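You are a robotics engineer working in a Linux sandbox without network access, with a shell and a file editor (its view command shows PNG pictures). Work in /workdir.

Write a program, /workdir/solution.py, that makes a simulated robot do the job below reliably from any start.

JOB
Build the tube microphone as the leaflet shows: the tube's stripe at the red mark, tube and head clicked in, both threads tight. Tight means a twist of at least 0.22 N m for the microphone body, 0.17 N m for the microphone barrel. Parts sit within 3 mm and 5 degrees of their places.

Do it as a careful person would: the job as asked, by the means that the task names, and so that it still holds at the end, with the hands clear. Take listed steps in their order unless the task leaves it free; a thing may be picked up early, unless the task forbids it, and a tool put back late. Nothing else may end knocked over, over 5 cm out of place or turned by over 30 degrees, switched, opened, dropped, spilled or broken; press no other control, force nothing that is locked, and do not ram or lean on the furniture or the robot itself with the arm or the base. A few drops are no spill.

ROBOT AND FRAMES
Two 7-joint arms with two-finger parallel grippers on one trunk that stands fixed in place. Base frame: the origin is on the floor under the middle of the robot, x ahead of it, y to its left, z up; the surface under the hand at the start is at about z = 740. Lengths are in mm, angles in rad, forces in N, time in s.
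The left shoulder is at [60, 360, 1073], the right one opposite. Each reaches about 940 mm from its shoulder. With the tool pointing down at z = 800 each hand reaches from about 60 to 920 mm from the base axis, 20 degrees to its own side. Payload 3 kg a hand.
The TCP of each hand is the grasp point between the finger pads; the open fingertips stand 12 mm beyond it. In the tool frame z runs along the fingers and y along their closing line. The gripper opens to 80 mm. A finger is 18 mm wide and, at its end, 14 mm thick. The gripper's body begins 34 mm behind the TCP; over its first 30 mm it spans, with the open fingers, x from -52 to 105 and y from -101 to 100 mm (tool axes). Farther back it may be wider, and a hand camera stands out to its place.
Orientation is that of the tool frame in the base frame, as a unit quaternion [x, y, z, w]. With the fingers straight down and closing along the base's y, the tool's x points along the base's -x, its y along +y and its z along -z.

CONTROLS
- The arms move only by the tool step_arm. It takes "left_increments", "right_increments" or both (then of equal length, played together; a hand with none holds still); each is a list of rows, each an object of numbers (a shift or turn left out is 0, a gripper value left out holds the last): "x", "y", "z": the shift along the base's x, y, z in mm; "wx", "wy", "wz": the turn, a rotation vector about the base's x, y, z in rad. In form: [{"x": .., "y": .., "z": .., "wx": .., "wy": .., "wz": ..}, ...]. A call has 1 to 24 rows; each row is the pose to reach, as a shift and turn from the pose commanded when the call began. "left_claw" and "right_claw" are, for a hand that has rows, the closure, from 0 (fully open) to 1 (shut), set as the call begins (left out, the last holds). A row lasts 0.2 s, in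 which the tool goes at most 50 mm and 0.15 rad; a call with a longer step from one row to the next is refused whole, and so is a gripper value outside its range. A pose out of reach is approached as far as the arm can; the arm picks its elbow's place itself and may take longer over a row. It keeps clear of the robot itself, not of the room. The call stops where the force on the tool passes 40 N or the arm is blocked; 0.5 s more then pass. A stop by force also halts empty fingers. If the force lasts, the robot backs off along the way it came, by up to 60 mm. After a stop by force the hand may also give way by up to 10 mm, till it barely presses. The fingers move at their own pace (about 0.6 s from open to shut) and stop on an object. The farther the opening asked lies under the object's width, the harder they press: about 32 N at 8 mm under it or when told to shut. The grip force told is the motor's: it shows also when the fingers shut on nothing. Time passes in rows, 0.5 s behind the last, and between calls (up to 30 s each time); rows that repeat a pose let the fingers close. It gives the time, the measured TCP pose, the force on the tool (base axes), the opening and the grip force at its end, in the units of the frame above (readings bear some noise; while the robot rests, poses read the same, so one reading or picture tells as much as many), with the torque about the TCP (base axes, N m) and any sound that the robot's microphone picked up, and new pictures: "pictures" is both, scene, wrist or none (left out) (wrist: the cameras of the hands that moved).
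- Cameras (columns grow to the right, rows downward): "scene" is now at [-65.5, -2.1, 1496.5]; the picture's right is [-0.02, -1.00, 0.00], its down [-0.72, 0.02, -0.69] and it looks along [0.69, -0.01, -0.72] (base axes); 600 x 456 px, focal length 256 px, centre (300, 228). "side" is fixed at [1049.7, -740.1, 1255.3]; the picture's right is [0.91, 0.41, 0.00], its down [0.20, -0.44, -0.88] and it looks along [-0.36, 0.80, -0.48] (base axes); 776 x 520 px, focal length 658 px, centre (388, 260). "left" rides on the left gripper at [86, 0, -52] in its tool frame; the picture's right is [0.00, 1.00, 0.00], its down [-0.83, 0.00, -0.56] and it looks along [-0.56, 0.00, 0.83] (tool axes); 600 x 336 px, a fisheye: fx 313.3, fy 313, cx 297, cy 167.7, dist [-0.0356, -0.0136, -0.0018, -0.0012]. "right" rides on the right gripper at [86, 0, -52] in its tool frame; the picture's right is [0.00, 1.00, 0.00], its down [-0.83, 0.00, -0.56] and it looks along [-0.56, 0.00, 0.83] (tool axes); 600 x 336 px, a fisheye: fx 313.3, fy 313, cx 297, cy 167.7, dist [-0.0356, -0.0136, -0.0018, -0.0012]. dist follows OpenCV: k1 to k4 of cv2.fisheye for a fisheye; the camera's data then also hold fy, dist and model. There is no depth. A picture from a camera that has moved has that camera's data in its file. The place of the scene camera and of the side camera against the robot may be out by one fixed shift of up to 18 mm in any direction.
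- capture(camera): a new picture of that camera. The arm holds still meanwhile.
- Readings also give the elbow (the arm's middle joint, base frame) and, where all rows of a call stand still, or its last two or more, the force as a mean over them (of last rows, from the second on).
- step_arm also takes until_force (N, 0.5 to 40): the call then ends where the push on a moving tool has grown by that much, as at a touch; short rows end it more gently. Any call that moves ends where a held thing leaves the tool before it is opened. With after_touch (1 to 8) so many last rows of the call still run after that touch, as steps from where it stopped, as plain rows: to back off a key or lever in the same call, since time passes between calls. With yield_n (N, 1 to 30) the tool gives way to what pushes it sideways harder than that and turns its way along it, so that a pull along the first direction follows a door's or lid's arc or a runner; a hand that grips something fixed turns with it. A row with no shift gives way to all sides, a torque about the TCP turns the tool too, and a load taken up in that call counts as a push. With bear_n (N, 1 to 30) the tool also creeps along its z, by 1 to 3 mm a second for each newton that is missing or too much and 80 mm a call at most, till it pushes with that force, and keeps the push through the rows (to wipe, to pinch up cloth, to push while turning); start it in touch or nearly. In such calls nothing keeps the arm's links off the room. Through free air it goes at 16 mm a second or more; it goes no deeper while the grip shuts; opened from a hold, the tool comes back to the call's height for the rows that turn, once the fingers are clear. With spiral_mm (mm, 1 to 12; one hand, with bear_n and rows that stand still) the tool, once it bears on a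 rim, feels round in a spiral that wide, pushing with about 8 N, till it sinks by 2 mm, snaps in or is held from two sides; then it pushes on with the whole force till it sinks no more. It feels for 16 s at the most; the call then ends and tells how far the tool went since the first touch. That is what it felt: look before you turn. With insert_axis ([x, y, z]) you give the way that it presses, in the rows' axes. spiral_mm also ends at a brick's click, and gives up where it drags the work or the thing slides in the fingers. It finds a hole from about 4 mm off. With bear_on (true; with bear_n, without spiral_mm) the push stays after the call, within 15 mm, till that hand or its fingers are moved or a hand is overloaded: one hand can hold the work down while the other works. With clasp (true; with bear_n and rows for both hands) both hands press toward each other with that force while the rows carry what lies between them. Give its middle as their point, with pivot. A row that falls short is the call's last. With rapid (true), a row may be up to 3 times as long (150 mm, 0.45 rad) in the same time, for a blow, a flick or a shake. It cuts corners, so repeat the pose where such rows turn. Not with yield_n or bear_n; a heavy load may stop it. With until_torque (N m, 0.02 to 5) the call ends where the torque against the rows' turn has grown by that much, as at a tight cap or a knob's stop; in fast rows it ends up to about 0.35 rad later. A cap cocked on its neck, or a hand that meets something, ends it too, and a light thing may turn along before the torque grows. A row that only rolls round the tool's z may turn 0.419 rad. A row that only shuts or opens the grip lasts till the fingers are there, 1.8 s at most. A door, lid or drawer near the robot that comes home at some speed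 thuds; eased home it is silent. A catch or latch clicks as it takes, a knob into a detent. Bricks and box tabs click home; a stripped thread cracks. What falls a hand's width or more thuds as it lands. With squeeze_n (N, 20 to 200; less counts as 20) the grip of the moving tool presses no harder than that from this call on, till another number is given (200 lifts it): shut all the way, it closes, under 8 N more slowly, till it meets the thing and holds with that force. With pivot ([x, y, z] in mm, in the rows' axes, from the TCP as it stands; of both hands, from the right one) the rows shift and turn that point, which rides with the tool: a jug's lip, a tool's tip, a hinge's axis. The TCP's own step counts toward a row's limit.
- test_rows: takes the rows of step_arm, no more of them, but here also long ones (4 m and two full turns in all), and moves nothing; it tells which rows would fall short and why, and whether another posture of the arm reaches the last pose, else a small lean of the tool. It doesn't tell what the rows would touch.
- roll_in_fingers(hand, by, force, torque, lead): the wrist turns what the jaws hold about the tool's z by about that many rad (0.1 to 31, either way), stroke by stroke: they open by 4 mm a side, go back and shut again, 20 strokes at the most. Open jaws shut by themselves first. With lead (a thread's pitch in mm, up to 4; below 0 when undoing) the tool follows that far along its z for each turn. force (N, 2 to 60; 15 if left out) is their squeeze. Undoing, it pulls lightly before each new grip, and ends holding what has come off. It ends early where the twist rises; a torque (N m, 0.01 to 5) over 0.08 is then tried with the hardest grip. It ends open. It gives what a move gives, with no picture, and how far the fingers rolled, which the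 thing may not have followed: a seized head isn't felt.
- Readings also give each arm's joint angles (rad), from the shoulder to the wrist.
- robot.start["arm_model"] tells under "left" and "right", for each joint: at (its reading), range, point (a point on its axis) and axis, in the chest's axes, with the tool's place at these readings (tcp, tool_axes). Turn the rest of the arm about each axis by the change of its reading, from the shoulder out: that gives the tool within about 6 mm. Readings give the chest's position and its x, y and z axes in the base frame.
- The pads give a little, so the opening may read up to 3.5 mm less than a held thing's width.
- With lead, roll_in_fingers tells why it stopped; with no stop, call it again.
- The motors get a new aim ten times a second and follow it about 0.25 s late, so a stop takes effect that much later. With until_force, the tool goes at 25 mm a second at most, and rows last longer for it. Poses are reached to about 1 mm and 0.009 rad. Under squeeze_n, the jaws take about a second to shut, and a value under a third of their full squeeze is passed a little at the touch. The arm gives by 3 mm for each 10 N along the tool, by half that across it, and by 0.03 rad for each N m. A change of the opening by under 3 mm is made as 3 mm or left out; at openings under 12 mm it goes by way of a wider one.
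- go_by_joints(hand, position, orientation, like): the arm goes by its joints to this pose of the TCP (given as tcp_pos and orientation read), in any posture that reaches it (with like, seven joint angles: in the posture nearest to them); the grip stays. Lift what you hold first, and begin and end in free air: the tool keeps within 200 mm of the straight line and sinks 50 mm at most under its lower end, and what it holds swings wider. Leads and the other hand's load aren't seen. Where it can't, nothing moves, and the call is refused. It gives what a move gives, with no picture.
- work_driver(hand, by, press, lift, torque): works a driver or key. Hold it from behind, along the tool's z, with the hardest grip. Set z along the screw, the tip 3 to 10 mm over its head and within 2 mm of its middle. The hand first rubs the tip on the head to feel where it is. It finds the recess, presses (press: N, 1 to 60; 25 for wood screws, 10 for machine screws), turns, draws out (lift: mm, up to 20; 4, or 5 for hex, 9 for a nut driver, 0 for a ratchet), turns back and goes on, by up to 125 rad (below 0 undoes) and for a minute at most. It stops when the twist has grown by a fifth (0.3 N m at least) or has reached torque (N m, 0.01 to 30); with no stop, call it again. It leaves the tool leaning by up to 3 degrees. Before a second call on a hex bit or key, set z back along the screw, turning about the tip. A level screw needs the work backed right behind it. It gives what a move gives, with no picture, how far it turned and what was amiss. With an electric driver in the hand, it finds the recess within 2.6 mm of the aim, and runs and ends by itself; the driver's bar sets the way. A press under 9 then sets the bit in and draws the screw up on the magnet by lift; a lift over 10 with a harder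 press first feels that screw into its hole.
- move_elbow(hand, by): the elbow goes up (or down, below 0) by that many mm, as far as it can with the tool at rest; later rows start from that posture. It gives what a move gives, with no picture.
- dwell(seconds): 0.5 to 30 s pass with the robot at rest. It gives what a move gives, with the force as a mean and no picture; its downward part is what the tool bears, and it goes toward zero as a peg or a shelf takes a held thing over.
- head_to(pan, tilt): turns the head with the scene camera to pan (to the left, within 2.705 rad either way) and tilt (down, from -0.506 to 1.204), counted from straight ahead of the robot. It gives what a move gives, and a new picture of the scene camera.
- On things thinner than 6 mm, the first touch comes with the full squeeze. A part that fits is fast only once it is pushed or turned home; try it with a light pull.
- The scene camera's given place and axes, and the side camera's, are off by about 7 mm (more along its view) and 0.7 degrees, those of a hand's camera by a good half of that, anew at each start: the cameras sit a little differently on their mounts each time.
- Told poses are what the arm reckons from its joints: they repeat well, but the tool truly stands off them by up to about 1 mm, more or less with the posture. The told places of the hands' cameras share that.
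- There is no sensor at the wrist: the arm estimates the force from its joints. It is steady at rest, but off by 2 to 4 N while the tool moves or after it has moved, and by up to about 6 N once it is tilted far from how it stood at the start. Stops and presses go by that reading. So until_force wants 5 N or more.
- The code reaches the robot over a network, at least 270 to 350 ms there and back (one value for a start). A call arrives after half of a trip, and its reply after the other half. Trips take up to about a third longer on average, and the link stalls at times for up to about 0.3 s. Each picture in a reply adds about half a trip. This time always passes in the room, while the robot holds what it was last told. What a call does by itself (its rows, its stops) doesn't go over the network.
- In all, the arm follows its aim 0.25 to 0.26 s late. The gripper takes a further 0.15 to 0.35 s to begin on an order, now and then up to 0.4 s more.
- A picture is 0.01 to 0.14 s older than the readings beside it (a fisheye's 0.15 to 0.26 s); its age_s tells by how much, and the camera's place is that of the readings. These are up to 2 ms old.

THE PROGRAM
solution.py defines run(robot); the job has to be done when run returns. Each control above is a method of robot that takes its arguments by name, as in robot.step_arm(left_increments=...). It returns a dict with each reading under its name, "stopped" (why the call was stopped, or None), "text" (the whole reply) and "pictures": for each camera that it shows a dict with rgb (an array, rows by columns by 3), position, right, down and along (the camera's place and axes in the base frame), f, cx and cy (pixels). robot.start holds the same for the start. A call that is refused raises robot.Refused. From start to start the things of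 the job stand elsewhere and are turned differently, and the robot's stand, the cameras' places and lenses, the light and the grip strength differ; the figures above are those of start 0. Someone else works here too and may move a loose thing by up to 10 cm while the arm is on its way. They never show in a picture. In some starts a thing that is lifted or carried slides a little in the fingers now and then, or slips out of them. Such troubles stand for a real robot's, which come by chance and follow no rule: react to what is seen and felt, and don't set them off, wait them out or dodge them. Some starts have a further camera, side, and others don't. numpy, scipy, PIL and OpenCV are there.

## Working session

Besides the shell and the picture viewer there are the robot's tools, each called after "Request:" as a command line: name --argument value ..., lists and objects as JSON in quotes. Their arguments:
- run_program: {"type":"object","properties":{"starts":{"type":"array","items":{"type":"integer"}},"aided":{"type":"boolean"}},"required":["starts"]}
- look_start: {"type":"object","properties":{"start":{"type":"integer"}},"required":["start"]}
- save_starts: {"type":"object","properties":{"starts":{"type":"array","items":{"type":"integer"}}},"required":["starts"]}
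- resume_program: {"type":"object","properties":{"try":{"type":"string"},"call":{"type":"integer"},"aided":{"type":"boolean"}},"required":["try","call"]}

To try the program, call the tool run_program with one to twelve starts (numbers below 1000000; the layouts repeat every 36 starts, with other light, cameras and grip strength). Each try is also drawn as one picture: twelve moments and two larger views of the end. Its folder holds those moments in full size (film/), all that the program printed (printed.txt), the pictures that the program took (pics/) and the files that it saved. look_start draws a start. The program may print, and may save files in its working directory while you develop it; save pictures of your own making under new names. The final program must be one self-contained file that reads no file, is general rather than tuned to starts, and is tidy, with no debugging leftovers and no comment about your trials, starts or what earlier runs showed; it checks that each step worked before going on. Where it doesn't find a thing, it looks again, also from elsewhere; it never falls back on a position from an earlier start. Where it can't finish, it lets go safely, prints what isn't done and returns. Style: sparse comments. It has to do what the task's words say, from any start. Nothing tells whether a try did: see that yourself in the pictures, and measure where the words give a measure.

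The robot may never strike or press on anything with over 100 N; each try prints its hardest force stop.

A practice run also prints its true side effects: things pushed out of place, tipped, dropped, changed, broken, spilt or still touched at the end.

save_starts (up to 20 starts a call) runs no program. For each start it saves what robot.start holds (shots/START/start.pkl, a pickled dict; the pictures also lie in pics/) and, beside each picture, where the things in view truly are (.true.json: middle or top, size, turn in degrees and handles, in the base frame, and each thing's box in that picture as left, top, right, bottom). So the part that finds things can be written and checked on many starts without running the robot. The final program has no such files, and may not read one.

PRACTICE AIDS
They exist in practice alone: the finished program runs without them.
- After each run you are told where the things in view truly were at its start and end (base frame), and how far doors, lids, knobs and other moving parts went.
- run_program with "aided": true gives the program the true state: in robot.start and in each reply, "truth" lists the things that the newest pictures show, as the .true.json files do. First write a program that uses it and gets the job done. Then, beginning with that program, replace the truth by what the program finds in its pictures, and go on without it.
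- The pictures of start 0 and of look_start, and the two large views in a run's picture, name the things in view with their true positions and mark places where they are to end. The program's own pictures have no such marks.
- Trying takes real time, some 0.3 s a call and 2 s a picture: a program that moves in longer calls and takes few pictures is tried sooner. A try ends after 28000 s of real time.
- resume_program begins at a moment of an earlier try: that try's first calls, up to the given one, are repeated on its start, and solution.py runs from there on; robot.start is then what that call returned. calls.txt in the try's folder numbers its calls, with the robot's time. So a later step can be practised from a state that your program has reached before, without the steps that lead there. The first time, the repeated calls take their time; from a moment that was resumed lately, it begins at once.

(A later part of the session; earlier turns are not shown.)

Request:
run_program --starts '[288,289,290,291,292,293,294,295,296,297,298,299]' --aided true

```text
start 288: the program ran to its end; ended at 956 s after 410 calls; force stops 1, the hardest at 40 N; side effects: none; picture: runs/046_start288/film.png
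truly, at the start (base frame, mm): microphone foot middle [775.0, 28.0, 762.0], turned -165.0 degrees; shock washer middle [643.0, -176.0, 747.0], turned -14.0 degrees; tube damper ring middle [498.0, 58.0, 746.0], turned 52.0 degrees; pop shield middle [590.0, 332.0, 852.0], turned 90.0 degrees; microphone body middle [542.0, -238.0, 764.0], turned 93.0 degrees; microphone tube middle [656.0, 166.0, 756.0], turned -23.0 degrees; microphone barrel middle [692.0, -355.0, 766.0], turned 154.0 degrees; capsule head middle [531.0, 222.0, 760.0], turned -154.0 degrees; leaflet middle [356.0, -42.0, 873.0], turned 90.0 degrees; drum head middle [440.0, -655.0, 809.0], turned -90.0 degrees
truly, at the end (base frame, mm): microphone foot middle [691.0, 3.0, 762.0], turned -165.0 degrees; shock washer middle [720.0, 11.0, 766.0], turned -14.0 degrees; tube damper ring middle [720.0, 11.0, 844.0], turned 6.0 degrees; pop shield middle [640.0, -10.0, 871.0], turned 15.0 degrees; microphone body middle [719.0, 11.0, 797.0], turned -165.0 degrees; microphone tube middle [719.0, 11.0, 843.0], turned -166.0 degrees; microphone barrel middle [719.0, 11.0, 851.0], turned -75.0 degrees; capsule head middle [720.0, 11.0, 928.0], turned -55.0 degrees; drum head middle [440.0, -655.0, 809.0], turned -90.0 degrees
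[410] The microphone is built.
[410] calls 410 real 1382

start 289: the program ran to its end; ended at 901 s after 387 calls; force stops 0; side effects: none; picture: runs/046_start289/film.png
truly, at the start (base frame, mm): microphone foot middle [753.0, 7.0, 762.0], turned -158.0 degrees; shock washer middle [668.0, -393.0, 747.0], turned -153.0 degrees; tube damper ring middle [492.0, 207.0, 746.0], turned 101.0 degrees; pop shield middle [590.0, 282.0, 852.0], turned 90.0 degrees; microphone body middle [598.0, -80.0, 764.0], turned -50.0 degrees; microphone tube middle [690.0, 137.0, 756.0], turned -44.0 degrees; microphone barrel middle [687.0, -202.0, 766.0], turned 160.0 degrees; capsule head middle [759.0, 164.0, 765.0], turned -96.0 degrees; leaflet middle [367.0, -62.0, 873.0], turned 92.0 degrees
truly, at the end (base frame, mm): microphone foot middle [695.0, 25.0, 762.0], turned -176.0 degrees; shock washer middle [724.0, 27.0, 766.0], turned -118.0 degrees; tube damper ring middle [724.0, 27.0, 844.0], turned 35.0 degrees; pop shield middle [643.0, 21.0, 871.0], turned 4.0 degrees; microphone body middle [725.0, 27.0, 797.0], turned -96.0 degrees; microphone tube middle [725.0, 27.0, 843.0], turned -95.0 degrees; microphone barrel middle [725.0, 27.0, 851.0], turned -96.0 degrees; capsule head middle [725.0, 27.0, 928.0], turned -13.0 degrees; drum head middle [440.0, -705.0, 809.0], turned -90.0 degrees
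[387] The microphone is built.
[387] calls 387 real 1341

start 290: the program ran to its end; ended at 786 s after 339 calls; force stops 1, the hardest at 41 N; side effects: none; picture: runs/046_start290/film.png
truly, at the start (base frame, mm): microphone foot middle [572.0, -107.0, 762.0], turned 92.0 degrees; shock washer middle [689.0, -113.0, 747.0], turned 138.0 degrees; tube damper ring middle [818.0, 37.0, 746.0], turned -52.0 degrees; pop shield middle [590.0, 332.0, 852.0], turned 90.0 degrees; microphone body middle [561.0, -361.0, 764.0], turned 109.0 degrees; microphone tube middle [678.0, 135.0, 756.0], turned 149.0 degrees; microphone barrel middle [679.0, -295.0, 766.0], turned 91.0 degrees; capsule head middle [692.0, 242.0, 765.0], turned -179.0 degrees; leaflet middle [368.0, -41.0, 873.0], turned 92.0 degrees; drum head middle [440.0, -655.0, 809.0], turned -90.0 degrees
truly, at the end (base frame, mm): microphone foot middle [571.0, -108.0, 762.0], turned 91.0 degrees; shock washer middle [571.0, -138.0, 766.0], turned 137.0 degrees; tube damper ring middle [571.0, -138.0, 844.0], turned -80.0 degrees; pop shield middle [570.0, -56.0, 871.0], turned 91.0 degrees; microphone body middle [571.0, -138.0, 797.0], turned -43.0 degrees; microphone tube middle [571.0, -138.0, 843.0], turned -43.0 degrees; microphone barrel middle [571.0, -138.0, 851.0], turned -98.0 degrees; capsule head middle [572.0, -137.0, 928.0], turned 52.0 degrees; drum head middle [440.0, -655.0, 809.0], turned -90.0 degrees
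[339] The microphone is built.
[339] calls 339 real 1167

start 291: the program ran to its end; ended at 1710 s after 749 calls; force stops 1, the hardest at 42 N; side effects: none; picture: runs/046_start291/film.png
truly, at the start (base frame, mm): microphone foot middle [852.0, -262.0, 762.0], turned 180.0 degrees; shock washer middle [630.0, -247.0, 747.0], turned 70.0 degrees; tube damper ring middle [752.0, 222.0, 746.0], turned 68.0 degrees; pop shield middle [590.0, 332.0, 852.0], turned 90.0 degrees; microphone body middle [649.0, -13.0, 764.0], turned 39.0 degrees; microphone tube middle [589.0, 117.0, 756.0], turned 115.0 degrees; microphone barrel middle [794.0, -8.0, 766.0], turned -177.0 degrees; capsule head middle [449.0, 326.0, 765.0], turned -52.0 degrees; leaflet middle [363.0, -35.0, 873.0], turned 93.0 degrees; drum head middle [440.0, -655.0, 809.0], turned -90.0 degrees
truly, at the end (base frame, mm): microphone foot middle [611.0, -158.0, 762.0], turned -114.0 degrees; shock washer middle [623.0, -131.0, 766.0], turned 65.0 degrees; tube damper ring middle [624.0, -131.0, 844.0], turned -88.0 degrees; pop shield middle [590.0, -205.0, 871.0], turned 66.0 degrees; microphone body middle [623.0, -131.0, 797.0], turned -51.0 degrees; microphone tube middle [623.0, -131.0, 843.0], turned -50.0 degrees; microphone barrel middle [623.0, -131.0, 851.0], turned -81.0 degrees; capsule head middle [624.0, -131.0, 928.0], turned -97.0 degrees; drum head middle [440.0, -655.0, 809.0], turned -90.0 degrees
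[117] Trouble with the body: the body has slipped out of the fingers.
[177] Trouble with the body: the body isn't where it was.
[231] Trouble with the body: no hand can take the body.
[483] Trouble with the ring: the ring has slipped out of the fingers.
[538] Trouble with the ring: the ring doesn't sit in its place.
[639] Trouble with the head: the head has slipped out of the fingers.
[749] The microphone is built.
[749] calls 749 real 2042

start 292: the program ran to its end; ended at 999 s after 426 calls; force stops 2, the hardest at 40 N; side effects: none; picture: runs/046_start292/film.png
truly, at the start (base frame, mm): microphone foot middle [816.0, 110.0, 762.0], turned -10.0 degrees; shock washer middle [566.0, -84.0, 747.0], turned -119.0 degrees; tube damper ring middle [519.0, 222.0, 746.0], turned -53.0 degrees; pop shield middle [590.0, 432.0, 852.0], turned 90.0 degrees; microphone body middle [783.0, -122.0, 764.0], turned 177.0 degrees; microphone tube middle [765.0, 266.0, 756.0], turned 137.0 degrees; microphone barrel middle [625.0, 90.0, 766.0], turned -77.0 degrees; capsule head middle [508.0, 360.0, 765.0], turned 168.0 degrees; leaflet middle [365.0, 48.0, 873.0], turned 90.0 degrees
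truly, at the end (base frame, mm): microphone foot middle [657.0, 140.0, 762.0], turned -11.0 degrees; shock washer middle [628.0, 146.0, 766.0], turned -116.0 degrees; tube damper ring middle [628.0, 146.0, 844.0], turned -59.0 degrees; pop shield middle [709.0, 130.0, 871.0], turned -11.0 degrees; microphone body middle [628.0, 146.0, 797.0], turned 26.0 degrees; microphone tube middle [628.0, 146.0, 843.0], turned 25.0 degrees; microphone barrel middle [628.0, 146.0, 851.0], turned 101.0 degrees; capsule head middle [628.0, 146.0, 928.0], turned 29.0 degrees; drum head middle [440.0, -555.0, 809.0], turned -90.0 degrees
[237] Trouble with the barrel: the barrel isn't where it was.
[426] The microphone is built.
[426] calls 426 real 1396

start 293: the program ran to its end; ended at 925 s after 403 calls; force stops 0; side effects: none; picture: runs/046_start293/film.png
truly, at the start (base frame, mm): microphone foot middle [503.0, -127.0, 762.0], turned 58.0 degrees; shock washer middle [703.0, -38.0, 747.0], turned 117.0 degrees; tube damper ring middle [739.0, -149.0, 746.0], turned -127.0 degrees; pop shield middle [710.0, -382.0, 852.0], turned -90.0 degrees; microphone body middle [360.0, 101.0, 764.0], turned -11.0 degrees; microphone tube middle [553.0, -286.0, 756.0], turned 136.0 degrees; microphone barrel middle [653.0, 95.0, 766.0], turned -76.0 degrees; capsule head middle [695.0, -442.0, 765.0], turned 75.0 degrees; leaflet middle [927.0, 37.0, 873.0], turned -95.0 degrees
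truly, at the end (base frame, mm): microphone foot middle [501.0, -128.0, 762.0], turned 57.0 degrees; shock washer middle [484.0, -154.0, 766.0], turned 159.0 degrees; tube damper ring middle [484.0, -153.0, 844.0], turned -139.0 degrees; pop shield middle [529.0, -85.0, 871.0], turned -123.0 degrees; microphone body middle [484.0, -153.0, 797.0], turned 160.0 degrees; microphone tube middle [484.0, -153.0, 843.0], turned 161.0 degrees; microphone barrel middle [484.0, -153.0, 851.0], turned -113.0 degrees; capsule head middle [484.0, -153.0, 929.0], turned -3.0 degrees
[205] Trouble with the barrel: the barrel has slipped out of the fingers.
[403] The microphone is built.
[403] calls 403 real 1332

start 294: the program ran to its end; ended at 1287 s after 578 calls; force stops 0; side effects: none; picture: runs/046_start294/film.png
truly, at the start (base frame, mm): microphone foot middle [646.0, 101.0, 762.0], turned 89.0 degrees; shock washer middle [494.0, 227.0, 747.0], turned -143.0 degrees; tube damper ring middle [589.0, -139.0, 746.0], turned 165.0 degrees; pop shield middle [710.0, -382.0, 852.0], turned -90.0 degrees; microphone body middle [440.0, -57.0, 764.0], turned -83.0 degrees; microphone tube middle [705.0, -91.0, 756.0], turned -123.0 degrees; microphone barrel middle [445.0, 113.0, 766.0], turned 99.0 degrees; capsule head middle [506.0, -150.0, 765.0], turned -169.0 degrees; leaflet middle [913.0, 36.0, 873.0], turned -96.0 degrees
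truly, at the end (base frame, mm): microphone foot middle [643.0, 98.0, 762.0], turned 87.0 degrees; shock washer middle [641.0, 68.0, 766.0], turned -161.0 degrees; tube damper ring middle [641.0, 68.0, 844.0], turned 176.0 degrees; pop shield middle [646.0, 150.0, 871.0], turned -94.0 degrees; microphone body middle [641.0, 68.0, 797.0], turned 101.0 degrees; microphone tube middle [641.0, 68.0, 843.0], turned 100.0 degrees; microphone barrel middle [641.0, 68.0, 851.0], turned 70.0 degrees; capsule head middle [642.0, 68.0, 928.0], turned 116.0 degrees
[156] Trouble with the tube: the tube doesn't go on.
[308] Trouble with the head: the head has slipped out of the fingers.
[410] Trouble with the shield: the right arm fell short.
[417] Trouble with the shield: the right arm fell short.
[419] Trouble with the shield: the shield has slipped out of the fingers.
[513] Trouble with the shield: the fingers didn't get hold of the shield.
[577] The microphone is built.
[577] calls 577 real 1757

start 295: the program ran to its end; ended at 888 s after 402 calls; force stops 0; side effects: none; picture: runs/046_start295/film.png
truly, at the start (base frame, mm): microphone foot middle [654.0, -41.0, 762.0], turned -5.0 degrees; shock washer middle [695.0, 171.0, 747.0], turned -116.0 degrees; tube damper ring middle [578.0, 211.0, 746.0], turned 127.0 degrees; pop shield middle [590.0, 432.0, 852.0], turned 90.0 degrees; microphone body middle [598.0, -182.0, 764.0], turned -84.0 degrees; microphone tube middle [803.0, 258.0, 756.0], turned -50.0 degrees; microphone barrel middle [675.0, -284.0, 766.0], turned 127.0 degrees; capsule head middle [636.0, 360.0, 769.0], turned -1.0 degrees; leaflet middle [382.0, 10.0, 873.0], turned 94.0 degrees; drum head middle [440.0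, -555.0, 809.0], turned -90.0 degrees
truly, at the end (base frame, mm): microphone foot middle [653.0, -41.0, 762.0], turned -5.0 degrees; shock washer middle [623.0, -38.0, 766.0], turned -134.0 degrees; tube damper ring middle [623.0, -38.0, 844.0], turned 35.0 degrees; pop shield middle [705.0, -45.0, 871.0], turned -4.0 degrees; microphone body middle [623.0, -38.0, 797.0], turned 11.0 degrees; microphone tube middle [623.0, -38.0, 843.0], turned 10.0 degrees; microphone barrel middle [623.0, -38.0, 851.0], turned -94.0 degrees; capsule head middle [624.0, -38.0, 928.0], turned 5.0 degrees; drum head middle [440.0, -555.0, 809.0], turned -90.0 degrees
[191] Trouble with the ring: the ring doesn't sit in its place.
[402] The microphone is built.
[402] calls 402 real 1299

start 296: the program ran to its end; ended at 930 s after 382 calls; force stops 1, the hardest at 41 N; side effects: none; picture: runs/046_start296/film.png
truly, at the start (base frame, mm): microphone foot middle [508.0, -121.0, 762.0], turned 147.0 degrees; shock washer middle [505.0, -303.0, 747.0], turned -9.0 degrees; tube damper ring middle [750.0, -115.0, 746.0], turned 121.0 degrees; pop shield middle [710.0, -582.0, 852.0], turned -90.0 degrees; microphone body middle [590.0, 93.0, 764.0], turned -17.0 degrees; microphone tube middle [588.0, -287.0, 756.0], turned -5.0 degrees; microphone barrel middle [739.0, 8.0, 766.0], turned -12.0 degrees; capsule head middle [611.0, -478.0, 765.0], turned 167.0 degrees; drum head middle [860.0, 405.0, 809.0], turned 90.0 degrees
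truly, at the end (base frame, mm): microphone foot middle [508.0, -121.0, 762.0], turned 147.0 degrees; shock washer middle [533.0, -138.0, 766.0], turned 10.0 degrees; tube damper ring middle [532.0, -138.0, 844.0], turned 65.0 degrees; pop shield middle [464.0, -93.0, 871.0], turned -33.0 degrees; microphone body middle [533.0, -138.0, 797.0], turned 65.0 degrees; microphone tube middle [533.0, -138.0, 843.0], turned 66.0 degrees; microphone barrel middle [533.0, -138.0, 851.0], turned 50.0 degrees; capsule head middle [533.0, -138.0, 928.0], turned -19.0 degrees; leaflet middle [541.0, 690.0, 873.0], turned 90.0 degrees
[382] The microphone is built.
[382] calls 382 real 1384

start 297: the program ran to its end; ended at 913 s after 393 calls; force stops 1, the hardest at 41 N; side effects: none; picture: runs/046_start297/film.png
truly, at the start (base frame, mm): microphone foot middle [768.0, 1.0, 762.0], turned -86.0 degrees; shock washer middle [677.0, -181.0, 747.0], turned 158.0 degrees; tube damper ring middle [754.0, -157.0, 746.0], turned -82.0 degrees; pop shield middle [590.0, 332.0, 852.0], turned 90.0 degrees; microphone body middle [542.0, -41.0, 764.0], turned 86.0 degrees; microphone tube middle [801.0, 160.0, 756.0], turned -35.0 degrees; microphone barrel middle [593.0, -328.0, 766.0], turned 76.0 degrees; capsule head middle [748.0, 295.0, 765.0], turned -139.0 degrees; leaflet middle [368.0, -16.0, 873.0], turned 89.0 degrees
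truly, at the end (base frame, mm): microphone foot middle [683.0, -24.0, 762.0], turned -130.0 degrees; shock washer middle [703.0, 0.0, 766.0], turned 178.0 degrees; tube damper ring middle [702.0, -1.0, 844.0], turned -78.0 degrees; pop shield middle [649.0, -63.0, 871.0], turned 49.0 degrees; microphone body middle [703.0, -1.0, 797.0], turned 155.0 degrees; microphone tube middle [703.0, -1.0, 843.0], turned 155.0 degrees; microphone barrel middle [703.0, -1.0, 851.0], turned -71.0 degrees; capsule head middle [703.0, -1.0, 928.0], turned 94.0 degrees; drum head middle [440.0, -655.0, 809.0], turned -90.0 degrees
[393] The microphone is built.
[393] calls 393 real 1332

start 298: the program ran to its end; ended at 962 s after 433 calls; force stops 0; side effects: none; picture: runs/046_start298/film.png
truly, at the start (base frame, mm): microphone foot middle [678.0, 0.0, 762.0], turned 128.0 degrees; shock washer middle [843.0, -33.0, 747.0], turned 114.0 degrees; tube damper ring middle [790.0, 343.0, 746.0], turned 50.0 degrees; pop shield middle [640.0, 382.0, 852.0], turned 90.0 degrees; microphone body middle [775.0, -223.0, 764.0], turned -114.0 degrees; microphone tube middle [655.0, 174.0, 756.0], turned -103.0 degrees; microphone barrel middle [552.0, -282.0, 766.0], turned 172.0 degrees; capsule head middle [517.0, 353.0, 765.0], turned 129.0 degrees; leaflet middle [415.0, 30.0, 873.0], turned 88.0 degrees; drum head middle [490.0, -605.0, 809.0], turned -90.0 degrees
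truly, at the end (base frame, mm): microphone foot middle [677.0, -1.0, 762.0], turned 127.0 degrees; shock washer middle [696.0, -25.0, 766.0], turned 51.0 degrees; tube damper ring middle [695.0, -25.0, 844.0], turned 88.0 degrees; pop shield middle [645.0, 40.0, 871.0], turned 128.0 degrees; microphone body middle [695.0, -25.0, 797.0], turned -154.0 degrees; microphone tube middle [695.0, -25.0, 843.0], turned -154.0 degrees; microphone barrel middle [695.0, -25.0, 851.0], turned -94.0 degrees; capsule head middle [695.0, -25.0, 928.0], turned -20.0 degrees; drum head middle [490.0, -605.0, 809.0], turned -90.0 degrees
[58] Trouble with the washer: the washer doesn't go on.
[215] Trouble with the ring: the ring has slipped out of the fingers.
[433] The microphone is built.
[433] calls 433 real 1365

start 299: the program ran to its end; ended at 969 s after 423 calls; force stops 0; side effects: none; picture: runs/046_start299/film.png
truly, at the start (base frame, mm): microphone foot middle [561.0, 23.0, 762.0], turned 16.0 degrees; shock washer middle [563.0, 390.0, 747.0], turned 122.0 degrees; tube damper ring middle [429.0, -233.0, 746.0], turned 4.0 degrees; pop shield middle [710.0, -382.0, 852.0], turned -90.0 degrees; microphone body middle [743.0, -107.0, 764.0], turned 48.0 degrees; microphone tube middle [570.0, -175.0, 756.0], turned -103.0 degrees; microphone barrel middle [783.0, 238.0, 766.0], turned 54.0 degrees; capsule head middle [634.0, -312.0, 765.0], turned 100.0 degrees
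truly, at the end (base frame, mm): microphone foot middle [558.0, 22.0, 762.0], turned 15.0 degrees; shock washer middle [530.0, 14.0, 766.0], turned 47.0 degrees; tube damper ring middle [529.0, 14.0, 844.0], turned -29.0 degrees; pop shield middle [609.0, 35.0, 871.0], turned 14.0 degrees; microphone body middle [529.0, 14.0, 797.0], turned -32.0 degrees; microphone tube middle [529.0, 14.0, 843.0], turned -32.0 degrees; microphone barrel middle [529.0, 14.0, 851.0], turned 88.0 degrees; capsule head middle [530.0, 14.0, 928.0], turned -20.0 degrees
[191] Trouble with the ring: the ring has slipped out of the fingers.
[245] Trouble with the ring: the ring doesn't go on.
[423] The microphone is built.
[423] calls 423 real 1385
```

```bash
cd /workdir/dev; ls; cat build.sh; wc -l [a-y]_*.py; ls ../runs | tail -30
```

```text
ED.py
T1.py
Tcol.py
Tcolour.py
Tcp.py
Tdbg.py
Tf4.py
Tfind.py
Tflip.py
Tload.py
Tmoved.py
Tput.py
Tq.py
Tr.py
Tring.py
Tring2.py
Tsh.py
Tslide.py
Tstand.py
Tstripe.py
Tstripe2.py
Tstripe3.py
Tstuck.py
Tsurvey.py
Tsw2.py
Tsw3.py
Tswing.py
Ttop.py
Ttube.py
Tyaw.py
Tyaw2.py
a_head.py
all.sh
b_solids.py
base0.py
build.sh
c_fit.py
d_parts.py
dv.py
e_find.py
ev.py
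f_arm.py
g_rig.py
h_scout.py
headings.pkl
i_hands.py
j_site.py
k_build.py
kin0.py
lg.sh
main.py
main_a.py
main_b.py
main_close.py
main_full.py
main_r.py
main_survey.py
main_x.py
mock.py
mont.py
mounts.pkl
off.py
old
old2
old3
old4
resume.sh
sv.py
top.py
truth.py
z_debug.py
#!/bin/bash
# usage: build.sh main.py   (with debug layer);  build.sh  (final)
cd /workdir
if [ -n "$1" ]; then cat dev/[a-y]_*.py dev/z_debug.py "$@" > solution.py; else cat dev/[a-y]_*.py > solution.py; fi
python3 -m py_compile solution.py
   98 a_head.py
  162 b_solids.py
  175 c_fit.py
   69 d_parts.py
  170 e_find.py
  117 f_arm.py
  226 g_rig.py
  152 h_scout.py
  332 i_hands.py
  151 j_site.py
  331 k_build.py
 1983 total
041_start269
041_start270
041_start275
042_start259
043_start232
043_start240
043_start248
043_start268
043_start276
043_start277
043_start279
043_start280
043_start283
043_start284
043_start285
043_start286
044_start285
045_start232
046_start288
046_start289
046_start290
046_start291
046_start292
046_start293
046_start294
046_start295
046_start296
046_start297
046_start298
046_start299
```

```bash
cd /workdir/dev; cat a_head.py b_solids.py c_fit.py d_parts.py
```

```text
"""Builds the tube microphone. Lengths are in mm, angles in rad, poses are 4x4 matrices."""
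import re
from collections import namedtuple
from functools import cached_property

import cv2
import numpy as np
from scipy.spatial.transform import Rotation

TABLE = 740.0
HANDS = ("left", "right")
OTHER = {"left": "right", "right": "left"}
X, Y, Z = np.eye(3)


class Trouble(Exception):
    """A step did not work."""


class Refusal(Trouble):
    """The robot did not accept a call."""


class FootMoved(Trouble):
    """The foot is not where it was last seen."""


SETBACKS = (Trouble, LookupError, ValueError)  # the last two come of pictures that show nothing to fit to


def second(pair):
    return pair[1]


# ---------------------------------------------------------------- geometry

def unit(v):
    return v / np.linalg.norm(v, axis=-1, keepdims=True)


def turn(vector):
    return Rotation.from_rotvec(np.array(vector, float)).as_matrix()


def rotvec(matrix):
    return Rotation.from_matrix(matrix).as_rotvec()


def pose(place=(0, 0, 0), axes=np.eye(3)):
    T = np.eye(4)
    T[:3, :3], T[:3, 3] = axes, place
    return T


def shift(x=0.0, y=0.0, z=0.0):
    return pose((x, y, z))


def spin(axis, angle):
    return pose(axes=turn(axis * angle))


def inv(T):
    return np.linalg.inv(T)


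def put(T, points):
    return np.asarray(points, float) @ T[:3, :3].T + T[:3, 3]


def moved(T, by):
    return shift(*by) @ T


def bearing(v):
    return np.arctan2(v[1], v[0])


def wrap(angle):
    return (angle + np.pi) % (2 * np.pi) - np.pi


def between(a, b):
    return np.arccos(np.clip(np.dot(unit(a), unit(b)), -1, 1))


def gap(A, B):
    return np.linalg.norm(A[:3, 3] - B[:3, 3])


def blend(A, B, share):
    return pose(A[:3, 3] + share * (B[:3, 3] - A[:3, 3]), turn(share * rotvec(B[:3, :3] @ A[:3, :3].T)) @ A[:3, :3])


def line(a, b, step):
    count = max(2, int(np.ceil(np.linalg.norm(np.subtract(b, a)) / step)) + 1)
    return np.linspace(a, b, count)


# ---------------------------------------------------------------- solids
# Each gives its distance to points, and its outline from an eye as points with tangents.

def join(pieces):
    pieces = list(pieces) or [(np.zeros((0, 3)), np.zeros((0, 3)))]
    return tuple(np.concatenate(column) for column in zip(*pieces))


def circle(radius, height, step):
    a = np.linspace(0, 2 * np.pi, max(8, int(2 * np.pi * radius / step)), endpoint=False)
    c, s = np.cos(a), np.sin(a)
    return np.c_[radius * c, radius * s, np.full(len(a), height)], np.c_[-s, c, 0 * a]


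def stroke(a, b, step):
    ends = line(a, b, step)
    points = (ends[1:] + ends[:-1]) / 2
    return points, np.tile(unit(ends[-1] - ends[0]), (len(points), 1))


class Cone:
    def __init__(self, low, high, radius, top=None, bore=0.0, rims=(0, 1), clear=False):
        self.low, self.high, self.bore, self.rims, self.clear = low, high, bore, rims, clear
        self.radii = (radius, radius if top is None else top)

    def distance(self, p):
        r, z = np.hypot(p[..., 0], p[..., 1]), p[..., 2]
        side = r - np.interp(z, (self.low, self.high), self.radii)
        if self.bore:
            side = np.maximum(side, self.bore - r)
        ends = np.maximum(self.low - z, z - self.high)
        return np.minimum(np.maximum(side, ends), 0) + np.hypot(np.maximum(side, 0), np.maximum(ends, 0))

    def outline(self, eye, step):
        heights = (self.low, self.high)
        pieces = [circle(r, heights[i], step) for i in self.rims for r in (self.radii[i], self.bore) if r]
        slope = (self.radii[1] - self.radii[0]) / (self.high - self.low)
        cosine = (self.radii[0] + slope * (eye[2] - self.low)) / max(np.hypot(*eye[:2]), 1e-6)
        if abs(cosine) < 1:
            for a in bearing(eye) + np.arccos(cosine) * np.array([-1, 1]):
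                ends = [(r * np.cos(a), r * np.sin(a), z) for r, z in zip(self.radii, heights)]
                pieces.append(stroke(*ends, step))
        return join(pieces)


class Ball:
    clear = False

    def __init__(self, height, radius):
        self.centre, self.radius = Z * height, radius

    def distance(self, p):
        return np.linalg.norm(p - self.centre, axis=-1) - self.radius

    def outline(self, eye, step):
        ray = eye - self.centre
        back = self.radius ** 2 / np.linalg.norm(ray)
        across = unit(np.cross(ray, (0.31, 0.77, 0.56)))
        axes = np.c_[across, np.cross(unit(ray), across), unit(ray)]
        points, tangents = circle(np.sqrt(max(self.radius ** 2 - back ** 2, 1)), back, step)
        return points @ axes.T + self.centre, tangents @ axes.T


class Dome(Ball):
    def outline(self, eye, step):
        points, tangents = super().outline(eye, step)
        upper = points[:, 2] > self.centre[2]
        return points[upper], tangents[upper]


class Box:
    clear = False

    def __init__(self, xs, ys, zs):
        self.ends = np.array([xs, ys, zs], float)

    def distance(self, p):
        out = np.maximum(self.ends[:, 0] - p, p - self.ends[:, 1])
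        return np.minimum(out.max(-1), 0) + np.linalg.norm(np.maximum(out, 0), axis=-1)

    def outline(self, eye, step):
        corner = lambda k: [self.ends[i, k >> i & 1] for i in range(3)]
        return join(stroke(corner(k), corner(k | 1 << i), step)
                    for k in range(8) for i in range(3) if not k >> i & 1)


class Placed:
    """A solid at a pose."""

    def __init__(self, T, solid):
        self.T, self.back, self.solid, self.clear = T, inv(T), solid, solid.clear

    def distance(self, p):
        return self.solid.distance(put(self.back, p))

    def outline(self, eye, step):
        points, tangents = self.solid.outline(put(self.back, eye), step)
        return put(self.T, points), tangents @ self.T[:3, :3].T


class Plain(Placed):
    """A solid at a pose that shows no edges to rely on."""

    def outline(self, eye, step):
        return join([])


class Drawing:
    """Lines and circles on a face."""
    clear = True

    def __init__(self, lines=(), circles=()):
        self.lines, self.circles = lines, circles

    def distance(self, p):
        return np.full(p.shape[:-1], np.inf)

    def outline(self, eye, step):
        pieces = [stroke(a, b, step) for corners in self.lines for a, b in zip(corners, corners[1:])]
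        for x, y, z, radius in self.circles:
            points, tangents = circle(radius, z, step)
            pieces.append((points + (x, y, 0), tangents))
        return join(pieces)


class Group:
    clear = False

    def __init__(self, *solids):
        self.solids = solids

    def distance(self, p):
        return np.min([s.distance(p) for s in self.solids], axis=0)

    def hides(self, p):
        return sum((s.distance(p) < -0.15 for s in self.solids if not s.clear), np.zeros(p.shape[:-1], bool))

    def outline(self, eye, step):
        return join(s.outline(eye, step) for s in self.solids)


def painted(colour, solid):
    solid.colour = colour
    return solid


def rectangle(xs, ys, z):
    return [(xs[i], ys[j], z) for i, j in ((0, 0), (1, 0), (1, 1), (0, 1), (0, 0))]


def seen(points, eye, things):
    """Which points no thing, given as (pose, shape), hides from the eye."""
    rays = eye - points
    reach = np.r_[np.geomspace(0.4, 8, 9), np.arange(11, 60, 3.5), np.arange(60, 260, 7)]
    reach = np.minimum(reach, np.linalg.norm(rays, axis=1, keepdims=True) - 20)
    probes = points[:, None] + unit(rays)[:, None] * reach[..., None]
    free = np.ones(len(points), bool)
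    for T, shape in things:
        free[free] = ~shape.hides(put(inv(T), probes[free])).any(1)
    return free


# ---------------------------------------------------------------- pictures

class View:
    """A picture with its camera. `mount` corrects the camera's told pose."""

    def __init__(self, picture, mount=np.eye(4)):
        self.picture, self.mount = picture, mount
        u, _, vt = np.linalg.svd(np.c_[picture["right"], picture["down"], picture["along"]])
        self.told = pose(picture["position"], u @ vt)
        self.size = picture["rgb"].shape[1::-1]
        self.logs = cv2.GaussianBlur(np.log(picture["rgb"].astype(np.float32) + 12), (0, 0), 0.7)
        self.blockers = []

    @property
    def T(self):
        return self.told @ self.mount

    @property
    def eye(self):
        return self.T[:3, 3]

    @cached_property
    def edges(self):
        """Strength of the edges across eight directions."""
        du, dv = (cv2.Sobel(cv2.GaussianBlur(self.logs, (0, 0), 0.7), -1, *order) / 8 for order in ((1, 0), (0, 1)))
        across = [contrast(du * np.float32(np.cos(a)) + dv * np.float32(np.sin(a))) for a in np.arange(8) * np.pi / 8]
        return np.array([cv2.GaussianBlur(np.sqrt(np.clip(c, 0.01, 0.12)), (0, 0), 0.9) for c in across])

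    def pixels(self, c):
        p = self.picture
        r = np.hypot(c[..., 0], c[..., 1]) + 1e-9
        a = np.minimum(np.arctan2(r, c[..., 2]), 1.4)
        k = p.get("dist", ())
        scale = (np.tan(a) if p.get("model") != "fisheye" else
                 a * (1 + a ** 2 * np.polyval(k[::-1], a ** 2))) / r
        return np.stack([p["f"] * scale * c[..., 0] + p["cx"],
                         p.get("fy", p["f"]) * scale * c[..., 1] + p["cy"]], -1)

    def project(self, points):
        return self.pixels(put(inv(self.T), points))

    def within(self, uv, margin=3):
        centre = np.array(self.size) / 2
        return (abs(uv - centre) < centre - margin).all(-1) & (np.linalg.norm(uv - centre, axis=-1) < 310 - margin)


def sample(image, uv):
    shape = uv.shape[:-1]
    flat = uv.reshape(-1, 2).astype(np.float32)
    grid = np.resize(flat, (len(flat) // 1024 + 1, 1024, 2))
    values = cv2.remap(image, grid, None, cv2.INTER_LINEAR)
    return values.reshape(grid.size // 2, -1)[:len(flat)].reshape(shape + image.shape[2:])


def contrast(change):
    """Strength of a step in log colour, with hue weighted over brightness."""
    grey = change.mean(-1, keepdims=True)
    return np.sqrt(grey[..., 0] ** 2 + 3 * ((change - grey) ** 2).sum(-1))


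def visible_outline(view, shape, T, others=()):
    """Points of the shape's outline in its own frame, and their normals in the picture."""
    step = max(1.2, 3.5 * gap(view.T, T) / view.picture["f"])
    points, tangents = shape.outline(put(inv(T), view.eye), step)
    world = put(T, points)
    uv = view.project(world)
    along = view.project(put(T, points + 0.1 * tangents)) - uv
    keep = view.within(uv, 6)
    keep[keep] = seen(world[keep], view.eye, [(T, shape), *others, *view.blockers])
    return points[keep], unit(along[keep] + 1e-12) @ [[0, 1], [-1, 0]]


def nearest_edges(view, uv, normals, reach):
    """Pixels of the best edge along each normal, with weights."""
    offsets = np.arange(-reach - 1, reach + 1.01, 0.5)
    across = uv[:, None] + normals[:, None] * offsets[:, None]
    sideways = (normals @ [[0, -1], [1, 0]])[:, None]
    profile = sum(sample(view.logs, across + k * sideways) for k in (-1.5, 0, 1.5)) / 3
    strength = contrast(profile[:, 2:] - profile[:, :-2])
    left, mid, right = strength[:, :-2], strength[:, 1:-1], strength[:, 2:]
    offsets = offsets[2:-2]
    merit = np.sqrt(mid) * (mid >= left) * (mid > right) * np.exp(-(offsets / reach) ** 2)
    pick = np.arange(len(uv)), merit.argmax(1)
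    bend = np.minimum(left[pick] + right[pick] - 2 * mid[pick], -1e-6)
    offset = offsets[pick[1]] + np.clip((left[pick] - right[pick]) / bend / 4, -0.25, 0.25)
    weight = np.clip((mid[pick] - 0.02) / 0.06, 0, 1) * (merit[pick] > 0)
    return uv + normals * offset[:, None], weight


def nudge(d):
    return pose(d[:3], turn(d[3:]))


def edge_terms(view, shape, T, frame, reach, others):
    """Edge misfits, their weights, and their slopes by a nudge of the thing (in `frame`) and of the camera."""
    points, normals = visible_outline(view, shape, T, others)
    if len(points) == 0:
        return np.zeros(0), np.zeros(0), np.zeros((0, 6)), np.zeros((0, 6))
    world = put(T, points)
    c = put(inv(view.T), world)
    uv = view.pixels(c)
    found, weight = nearest_edges(view, uv, normals, reach)
    misfit = ((found - uv) * normals).sum(1)
    slope = np.stack([((view.pixels(c + 0.01 * e) - uv) * normals).sum(1) / 0.01 for e in (X, Y, Z)], 1)
    local = slope @ view.T[:3, :3].T @ frame[:3, :3]
    weight = weight / (1 + (misfit / (0.3 * reach)) ** 2) ** 2
    return misfit, weight, np.c_[local, np.cross(put(inv(frame), world), local)], -np.c_[slope, np.cross(c, slope)]


def lock_on(shape, T, views, spread, frame, others):
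    """Of many nudges, drawn ever nearer to the best so far, the one that lays the outline most on edges."""
    outlines = []
    for view in views:
        points, normals = visible_outline(view, shape, T, others)
        uv = view.project(put(T, points))
        slopes = np.stack([view.project(put(frame @ nudge(0.01 * step) @ inv(frame) @ T, points)) - uv
                           for step in np.diag(spread)]) / 0.01
        outlines.append((view, uv, slopes, np.round(bearing(normals.T) * 8 / np.pi).astype(int) % 8))
    count = max(sum(len(uv) for _, uv, *_ in outlines), 1)
    random, best = np.random.default_rng(0), np.zeros((1, 6))
    for scale, keep in ((0.9, 30), (0.3, 12), (0.15, 5), (0.07, 2), (0.03, 1)):
        trials = np.vstack([best, random.choice(best, 700) + random.normal(0, scale, (700, 6))])
        scores = -0.001 * (trials ** 2).sum(1)
        for view, uv, slopes, directions in outlines:
            u, v = np.clip(uv + np.tensordot(trials, slopes, 1) + 0.5, 0, np.subtract(view.size, 1)).astype(int).T
            scores += view.edges[directions[:, None], v, u].sum(0) / count
        best = trials[np.argsort(-scores)[:keep]]
    return best[0]


def fit(shape, T, views, freedom, frame=None, others=()):
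    """Fits a pose to the edges. `freedom` gives the spread of three shifts and three turns in `frame`.

    Returns the pose and the share of the outline that lies on edges.
    """
    spread, frame = np.array(freedom, float), shift(*T[:3, 3]) if frame is None else frame
    local, total = inv(frame) @ T, lock_on(shape, T, views, spread, frame, others)
    frame = frame @ nudge(total * spread)
    for reach in (4, 3, 2, 2):
        misfit, weight, slopes, _ = join(edge_terms(v, shape, frame @ local, frame, reach, others) for v in views)
        if len(misfit) < 12:
            return T, 0.0
        J = slopes * spread
        trust = weight / (0.7 * reach) ** 2
        d = np.linalg.solve(J.T * trust @ J + np.eye(6), J.T @ (trust * misfit) - total)
        total, frame = total + d, frame @ nudge(d * spread)
    return frame @ local, np.mean((abs(misfit) < 1) * (weight > 0.1))


def calibrate(sightings, reaches=(8, 8, 6, 4, 3, 2, 2, 2)):
    """Fits one camera's mount together with things given as [shape, pose, freedom, views]."""
    views = [v for *_, group in sightings for v in group]
    spread = np.concatenate([[4, 4, 4, 0.008, 0.008, 0.008]] + [s[2] for s in sightings])
    total = np.zeros(len(spread))
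    for reach in reaches:
        H, g = np.eye(len(spread)), -total
        for k, (shape, T, _, group) in enumerate(sightings):
            misfit, weight, own, camera = join(edge_terms(v, shape, T, shift(*T[:3, 3]), reach, ()) for v in group)
            J = np.zeros((len(misfit), len(spread)))
            J[:, :6], J[:, 6 * k + 6:6 * k + 12] = camera, own
            J *= spread
            trust = weight / (0.7 * reach) ** 2
            H, g = H + J.T * trust @ J, g + J.T @ (trust * misfit)
        d = np.linalg.solve(H, g)
        total = total + d
        steps = (d * spread).reshape(-1, 6)
        mount = views[0].mount @ nudge(steps[0])
        for view in views:
            view.mount = mount
        for sighting, step in zip(sightings, steps[1:]):
            frame = shift(*sighting[1][:3, 3])
            sighting[1] = frame @ nudge(step) @ inv(frame) @ sighting[1]
    return mount



# ---------------------------------------------------------------- the parts
# Each has z along its axis as built.

STUD, SLOT = shift(-30.2, 0, 19), shift(52.5, 0, 38)
BOARD = shift(y=-96) @ spin(X, -np.pi / 6)
MARK_TOP = 48.5
PIN_HOLES = [(8.75 * np.cos(a), 8.75 * np.sin(a), 48, 1.5) for a in (np.arange(8) + 0.5) * np.pi / 4]
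SHAPES = {
    "foot": Group(painted("black", Box((-85.3, 85.3), (-55, 55), (0, 16.3))),
                  painted("black", Plain(np.eye(4), Box((-80, 80), (-50, 50), (0, 19)))),
                  painted("steel", Placed(STUD, Cone(0, 25, 5, rims=(1,)))),
                  painted("steel", Placed(SLOT, Box((-9, 9), (-13, 13), (-19, 0)))),
                  Placed(SLOT, Drawing([rectangle((-3, 3), (-7.2, 7.2), 0)]))),
    "washer": Group(painted("black", Cone(0, 14, 21.5)), Drawing(circles=[(0, 0, 14, 5.5)])),
    "body": Group(painted("white", Plain(np.eye(4), Cone(0, 6, 25))), Cone(0, 26.6, 26.3),
                  painted("brass", Cone(26.6, 32.3, 22.4, rims=(0,))), painted("white", Cone(32.3, 48, 19.8)),
                  Drawing([rectangle((11.4, 20), (-1.4, 1.4), MARK_TOP)], [*PIN_HOLES, (0, 0, 0, 5)])),
    "tube": Group(Cone(-14, 0, 3.6, rims=(0,)), painted("brown", Cone(0, 16, 16.4)),
                  Cone(16, 44, 13.4, rims=(), clear=True), painted("steel", Plain(np.eye(4), Cone(16, 46, 10))),
                  Plain(np.eye(4), Ball(44, 14)), Dome(46, 10.9)),
    "ring": Group(painted("red", Cone(0, 12, 19.5, bore=13.5))),
    "barrel": Group(Cone(0, 4, 26.2, bore=22.5, rims=(0,)), painted("white", Cone(4, 82, 26.2)),
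                    Cone(82, 86, 26.2, rims=(1,)), painted("white", Cone(86, 94.5, 26.2, 23.5, rims=())),
                    Cone(94.5, 99, 23.5, 13, rims=()), Cone(99, 104, 12.1), Drawing(circles=[(0, 0, 104, 6.3)])),
    "head": Group(painted("steel", Ball(0, 24.6)), Cone(-5.2, 5.2, 25), painted("steel", Cone(-36.4, -21, 11.6)),
                  painted("brass", Cone(-46.4, -36.4, 5.9, rims=(0,)))),
    "shield": Group(painted("black", Placed(shift(z=180) @ spin(Y, np.pi / 2),
                                            Group(Cone(-4.9, 4.9, 40, bore=35), Cone(-1, 1, 35, rims=())))),
                    painted("black", Box((-6.3, 6.3), (-6.3, 6.3), (85, 123))), Cone(19.5, 140, 3.6, rims=()),
                    Box((-9, 9), (-11.2, 11.2), (18, 19.5)), Plain(np.eye(4), Box((-2, 2), (-6, 6), (0, 18)))),
    "rack": Group(painted("wood", Box((-85, 85), (-25, 25), (0, 20))), Box((-106, 106), (-11, 11), (0, 2)),
                  Drawing(circles=[(0, 0, 20, 6)])),
    "leaflet": Group(painted("white", Placed(BOARD, Box((-210, 210), (0, 4), (0, 304)))),
                     Plain(shift(y=97) @ spin(X, 0.155), Box((-210, 210), (-8, 0), (0, 266)))),
}
FITTINGS, STEM = Group(*SHAPES["foot"].solids[2:]), Group(*SHAPES["shield"].solids[1:])
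EXTENT = {"foot": 105, "washer": 26, "body": 56, "tube": 62, "ring": 24, "barrel": 110, "head": 52, "shield": 225,
          "rack": 108, "leaflet": 340}
ROUND = ("washer", "body", "tube", "ring", "barrel", "head")
MIDDLE = {"tube": 8, "barrel": 44, "body": 24, "shield": 180}
# Rise, roll and tilt where a part lies unevenly.
WOBBLE = {"head": (0.7, 1e-4, 0.25), "body": (1, 1e-4, 0.05), "shield": (3, 0.1, 0.04)}
SLACK = {"leaflet": 10, "shield": 12}


def lying(height, degrees):
    return shift(z=height) @ spin(Y, np.radians(degrees))


UPRIGHT = np.eye(4)
ENDS = np.array([UPRIGHT, spin(Z, np.pi)])
# The ways a thing can rest on the table, the usual one first.
RESTS = {"leaflet": [UPRIGHT], "rack": [UPRIGHT], "foot": [UPRIGHT], "tube": [lying(18, 96)],
         "washer": [UPRIGHT, lying(21.5, 90)], "ring": [UPRIGHT, lying(19.5, 90)], "barrel": [lying(26, 90), UPRIGHT],
         "body": [UPRIGHT, lying(26, 90), lying(33.2, 110), lying(48, 180)],
         "head": [lying(25, tilt) for tilt in (90, 66, 125, 160)], "shield": [lying(6, 91) @ shift(z=-180)]}


def bulk(name):
    """Small balls that line a part."""
    span = np.arange(-220, 221, 10)
    points = np.stack(np.meshgrid(span, span, span + 5), -1).reshape(-1, 3)
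    points = points[abs(SHAPES[name].distance(points) + 3) < 5]
    return np.c_[points, np.full(len(points), 5)]


BULK = {name: bulk(name) for name in (*ROUND, "foot", "shield")}
```

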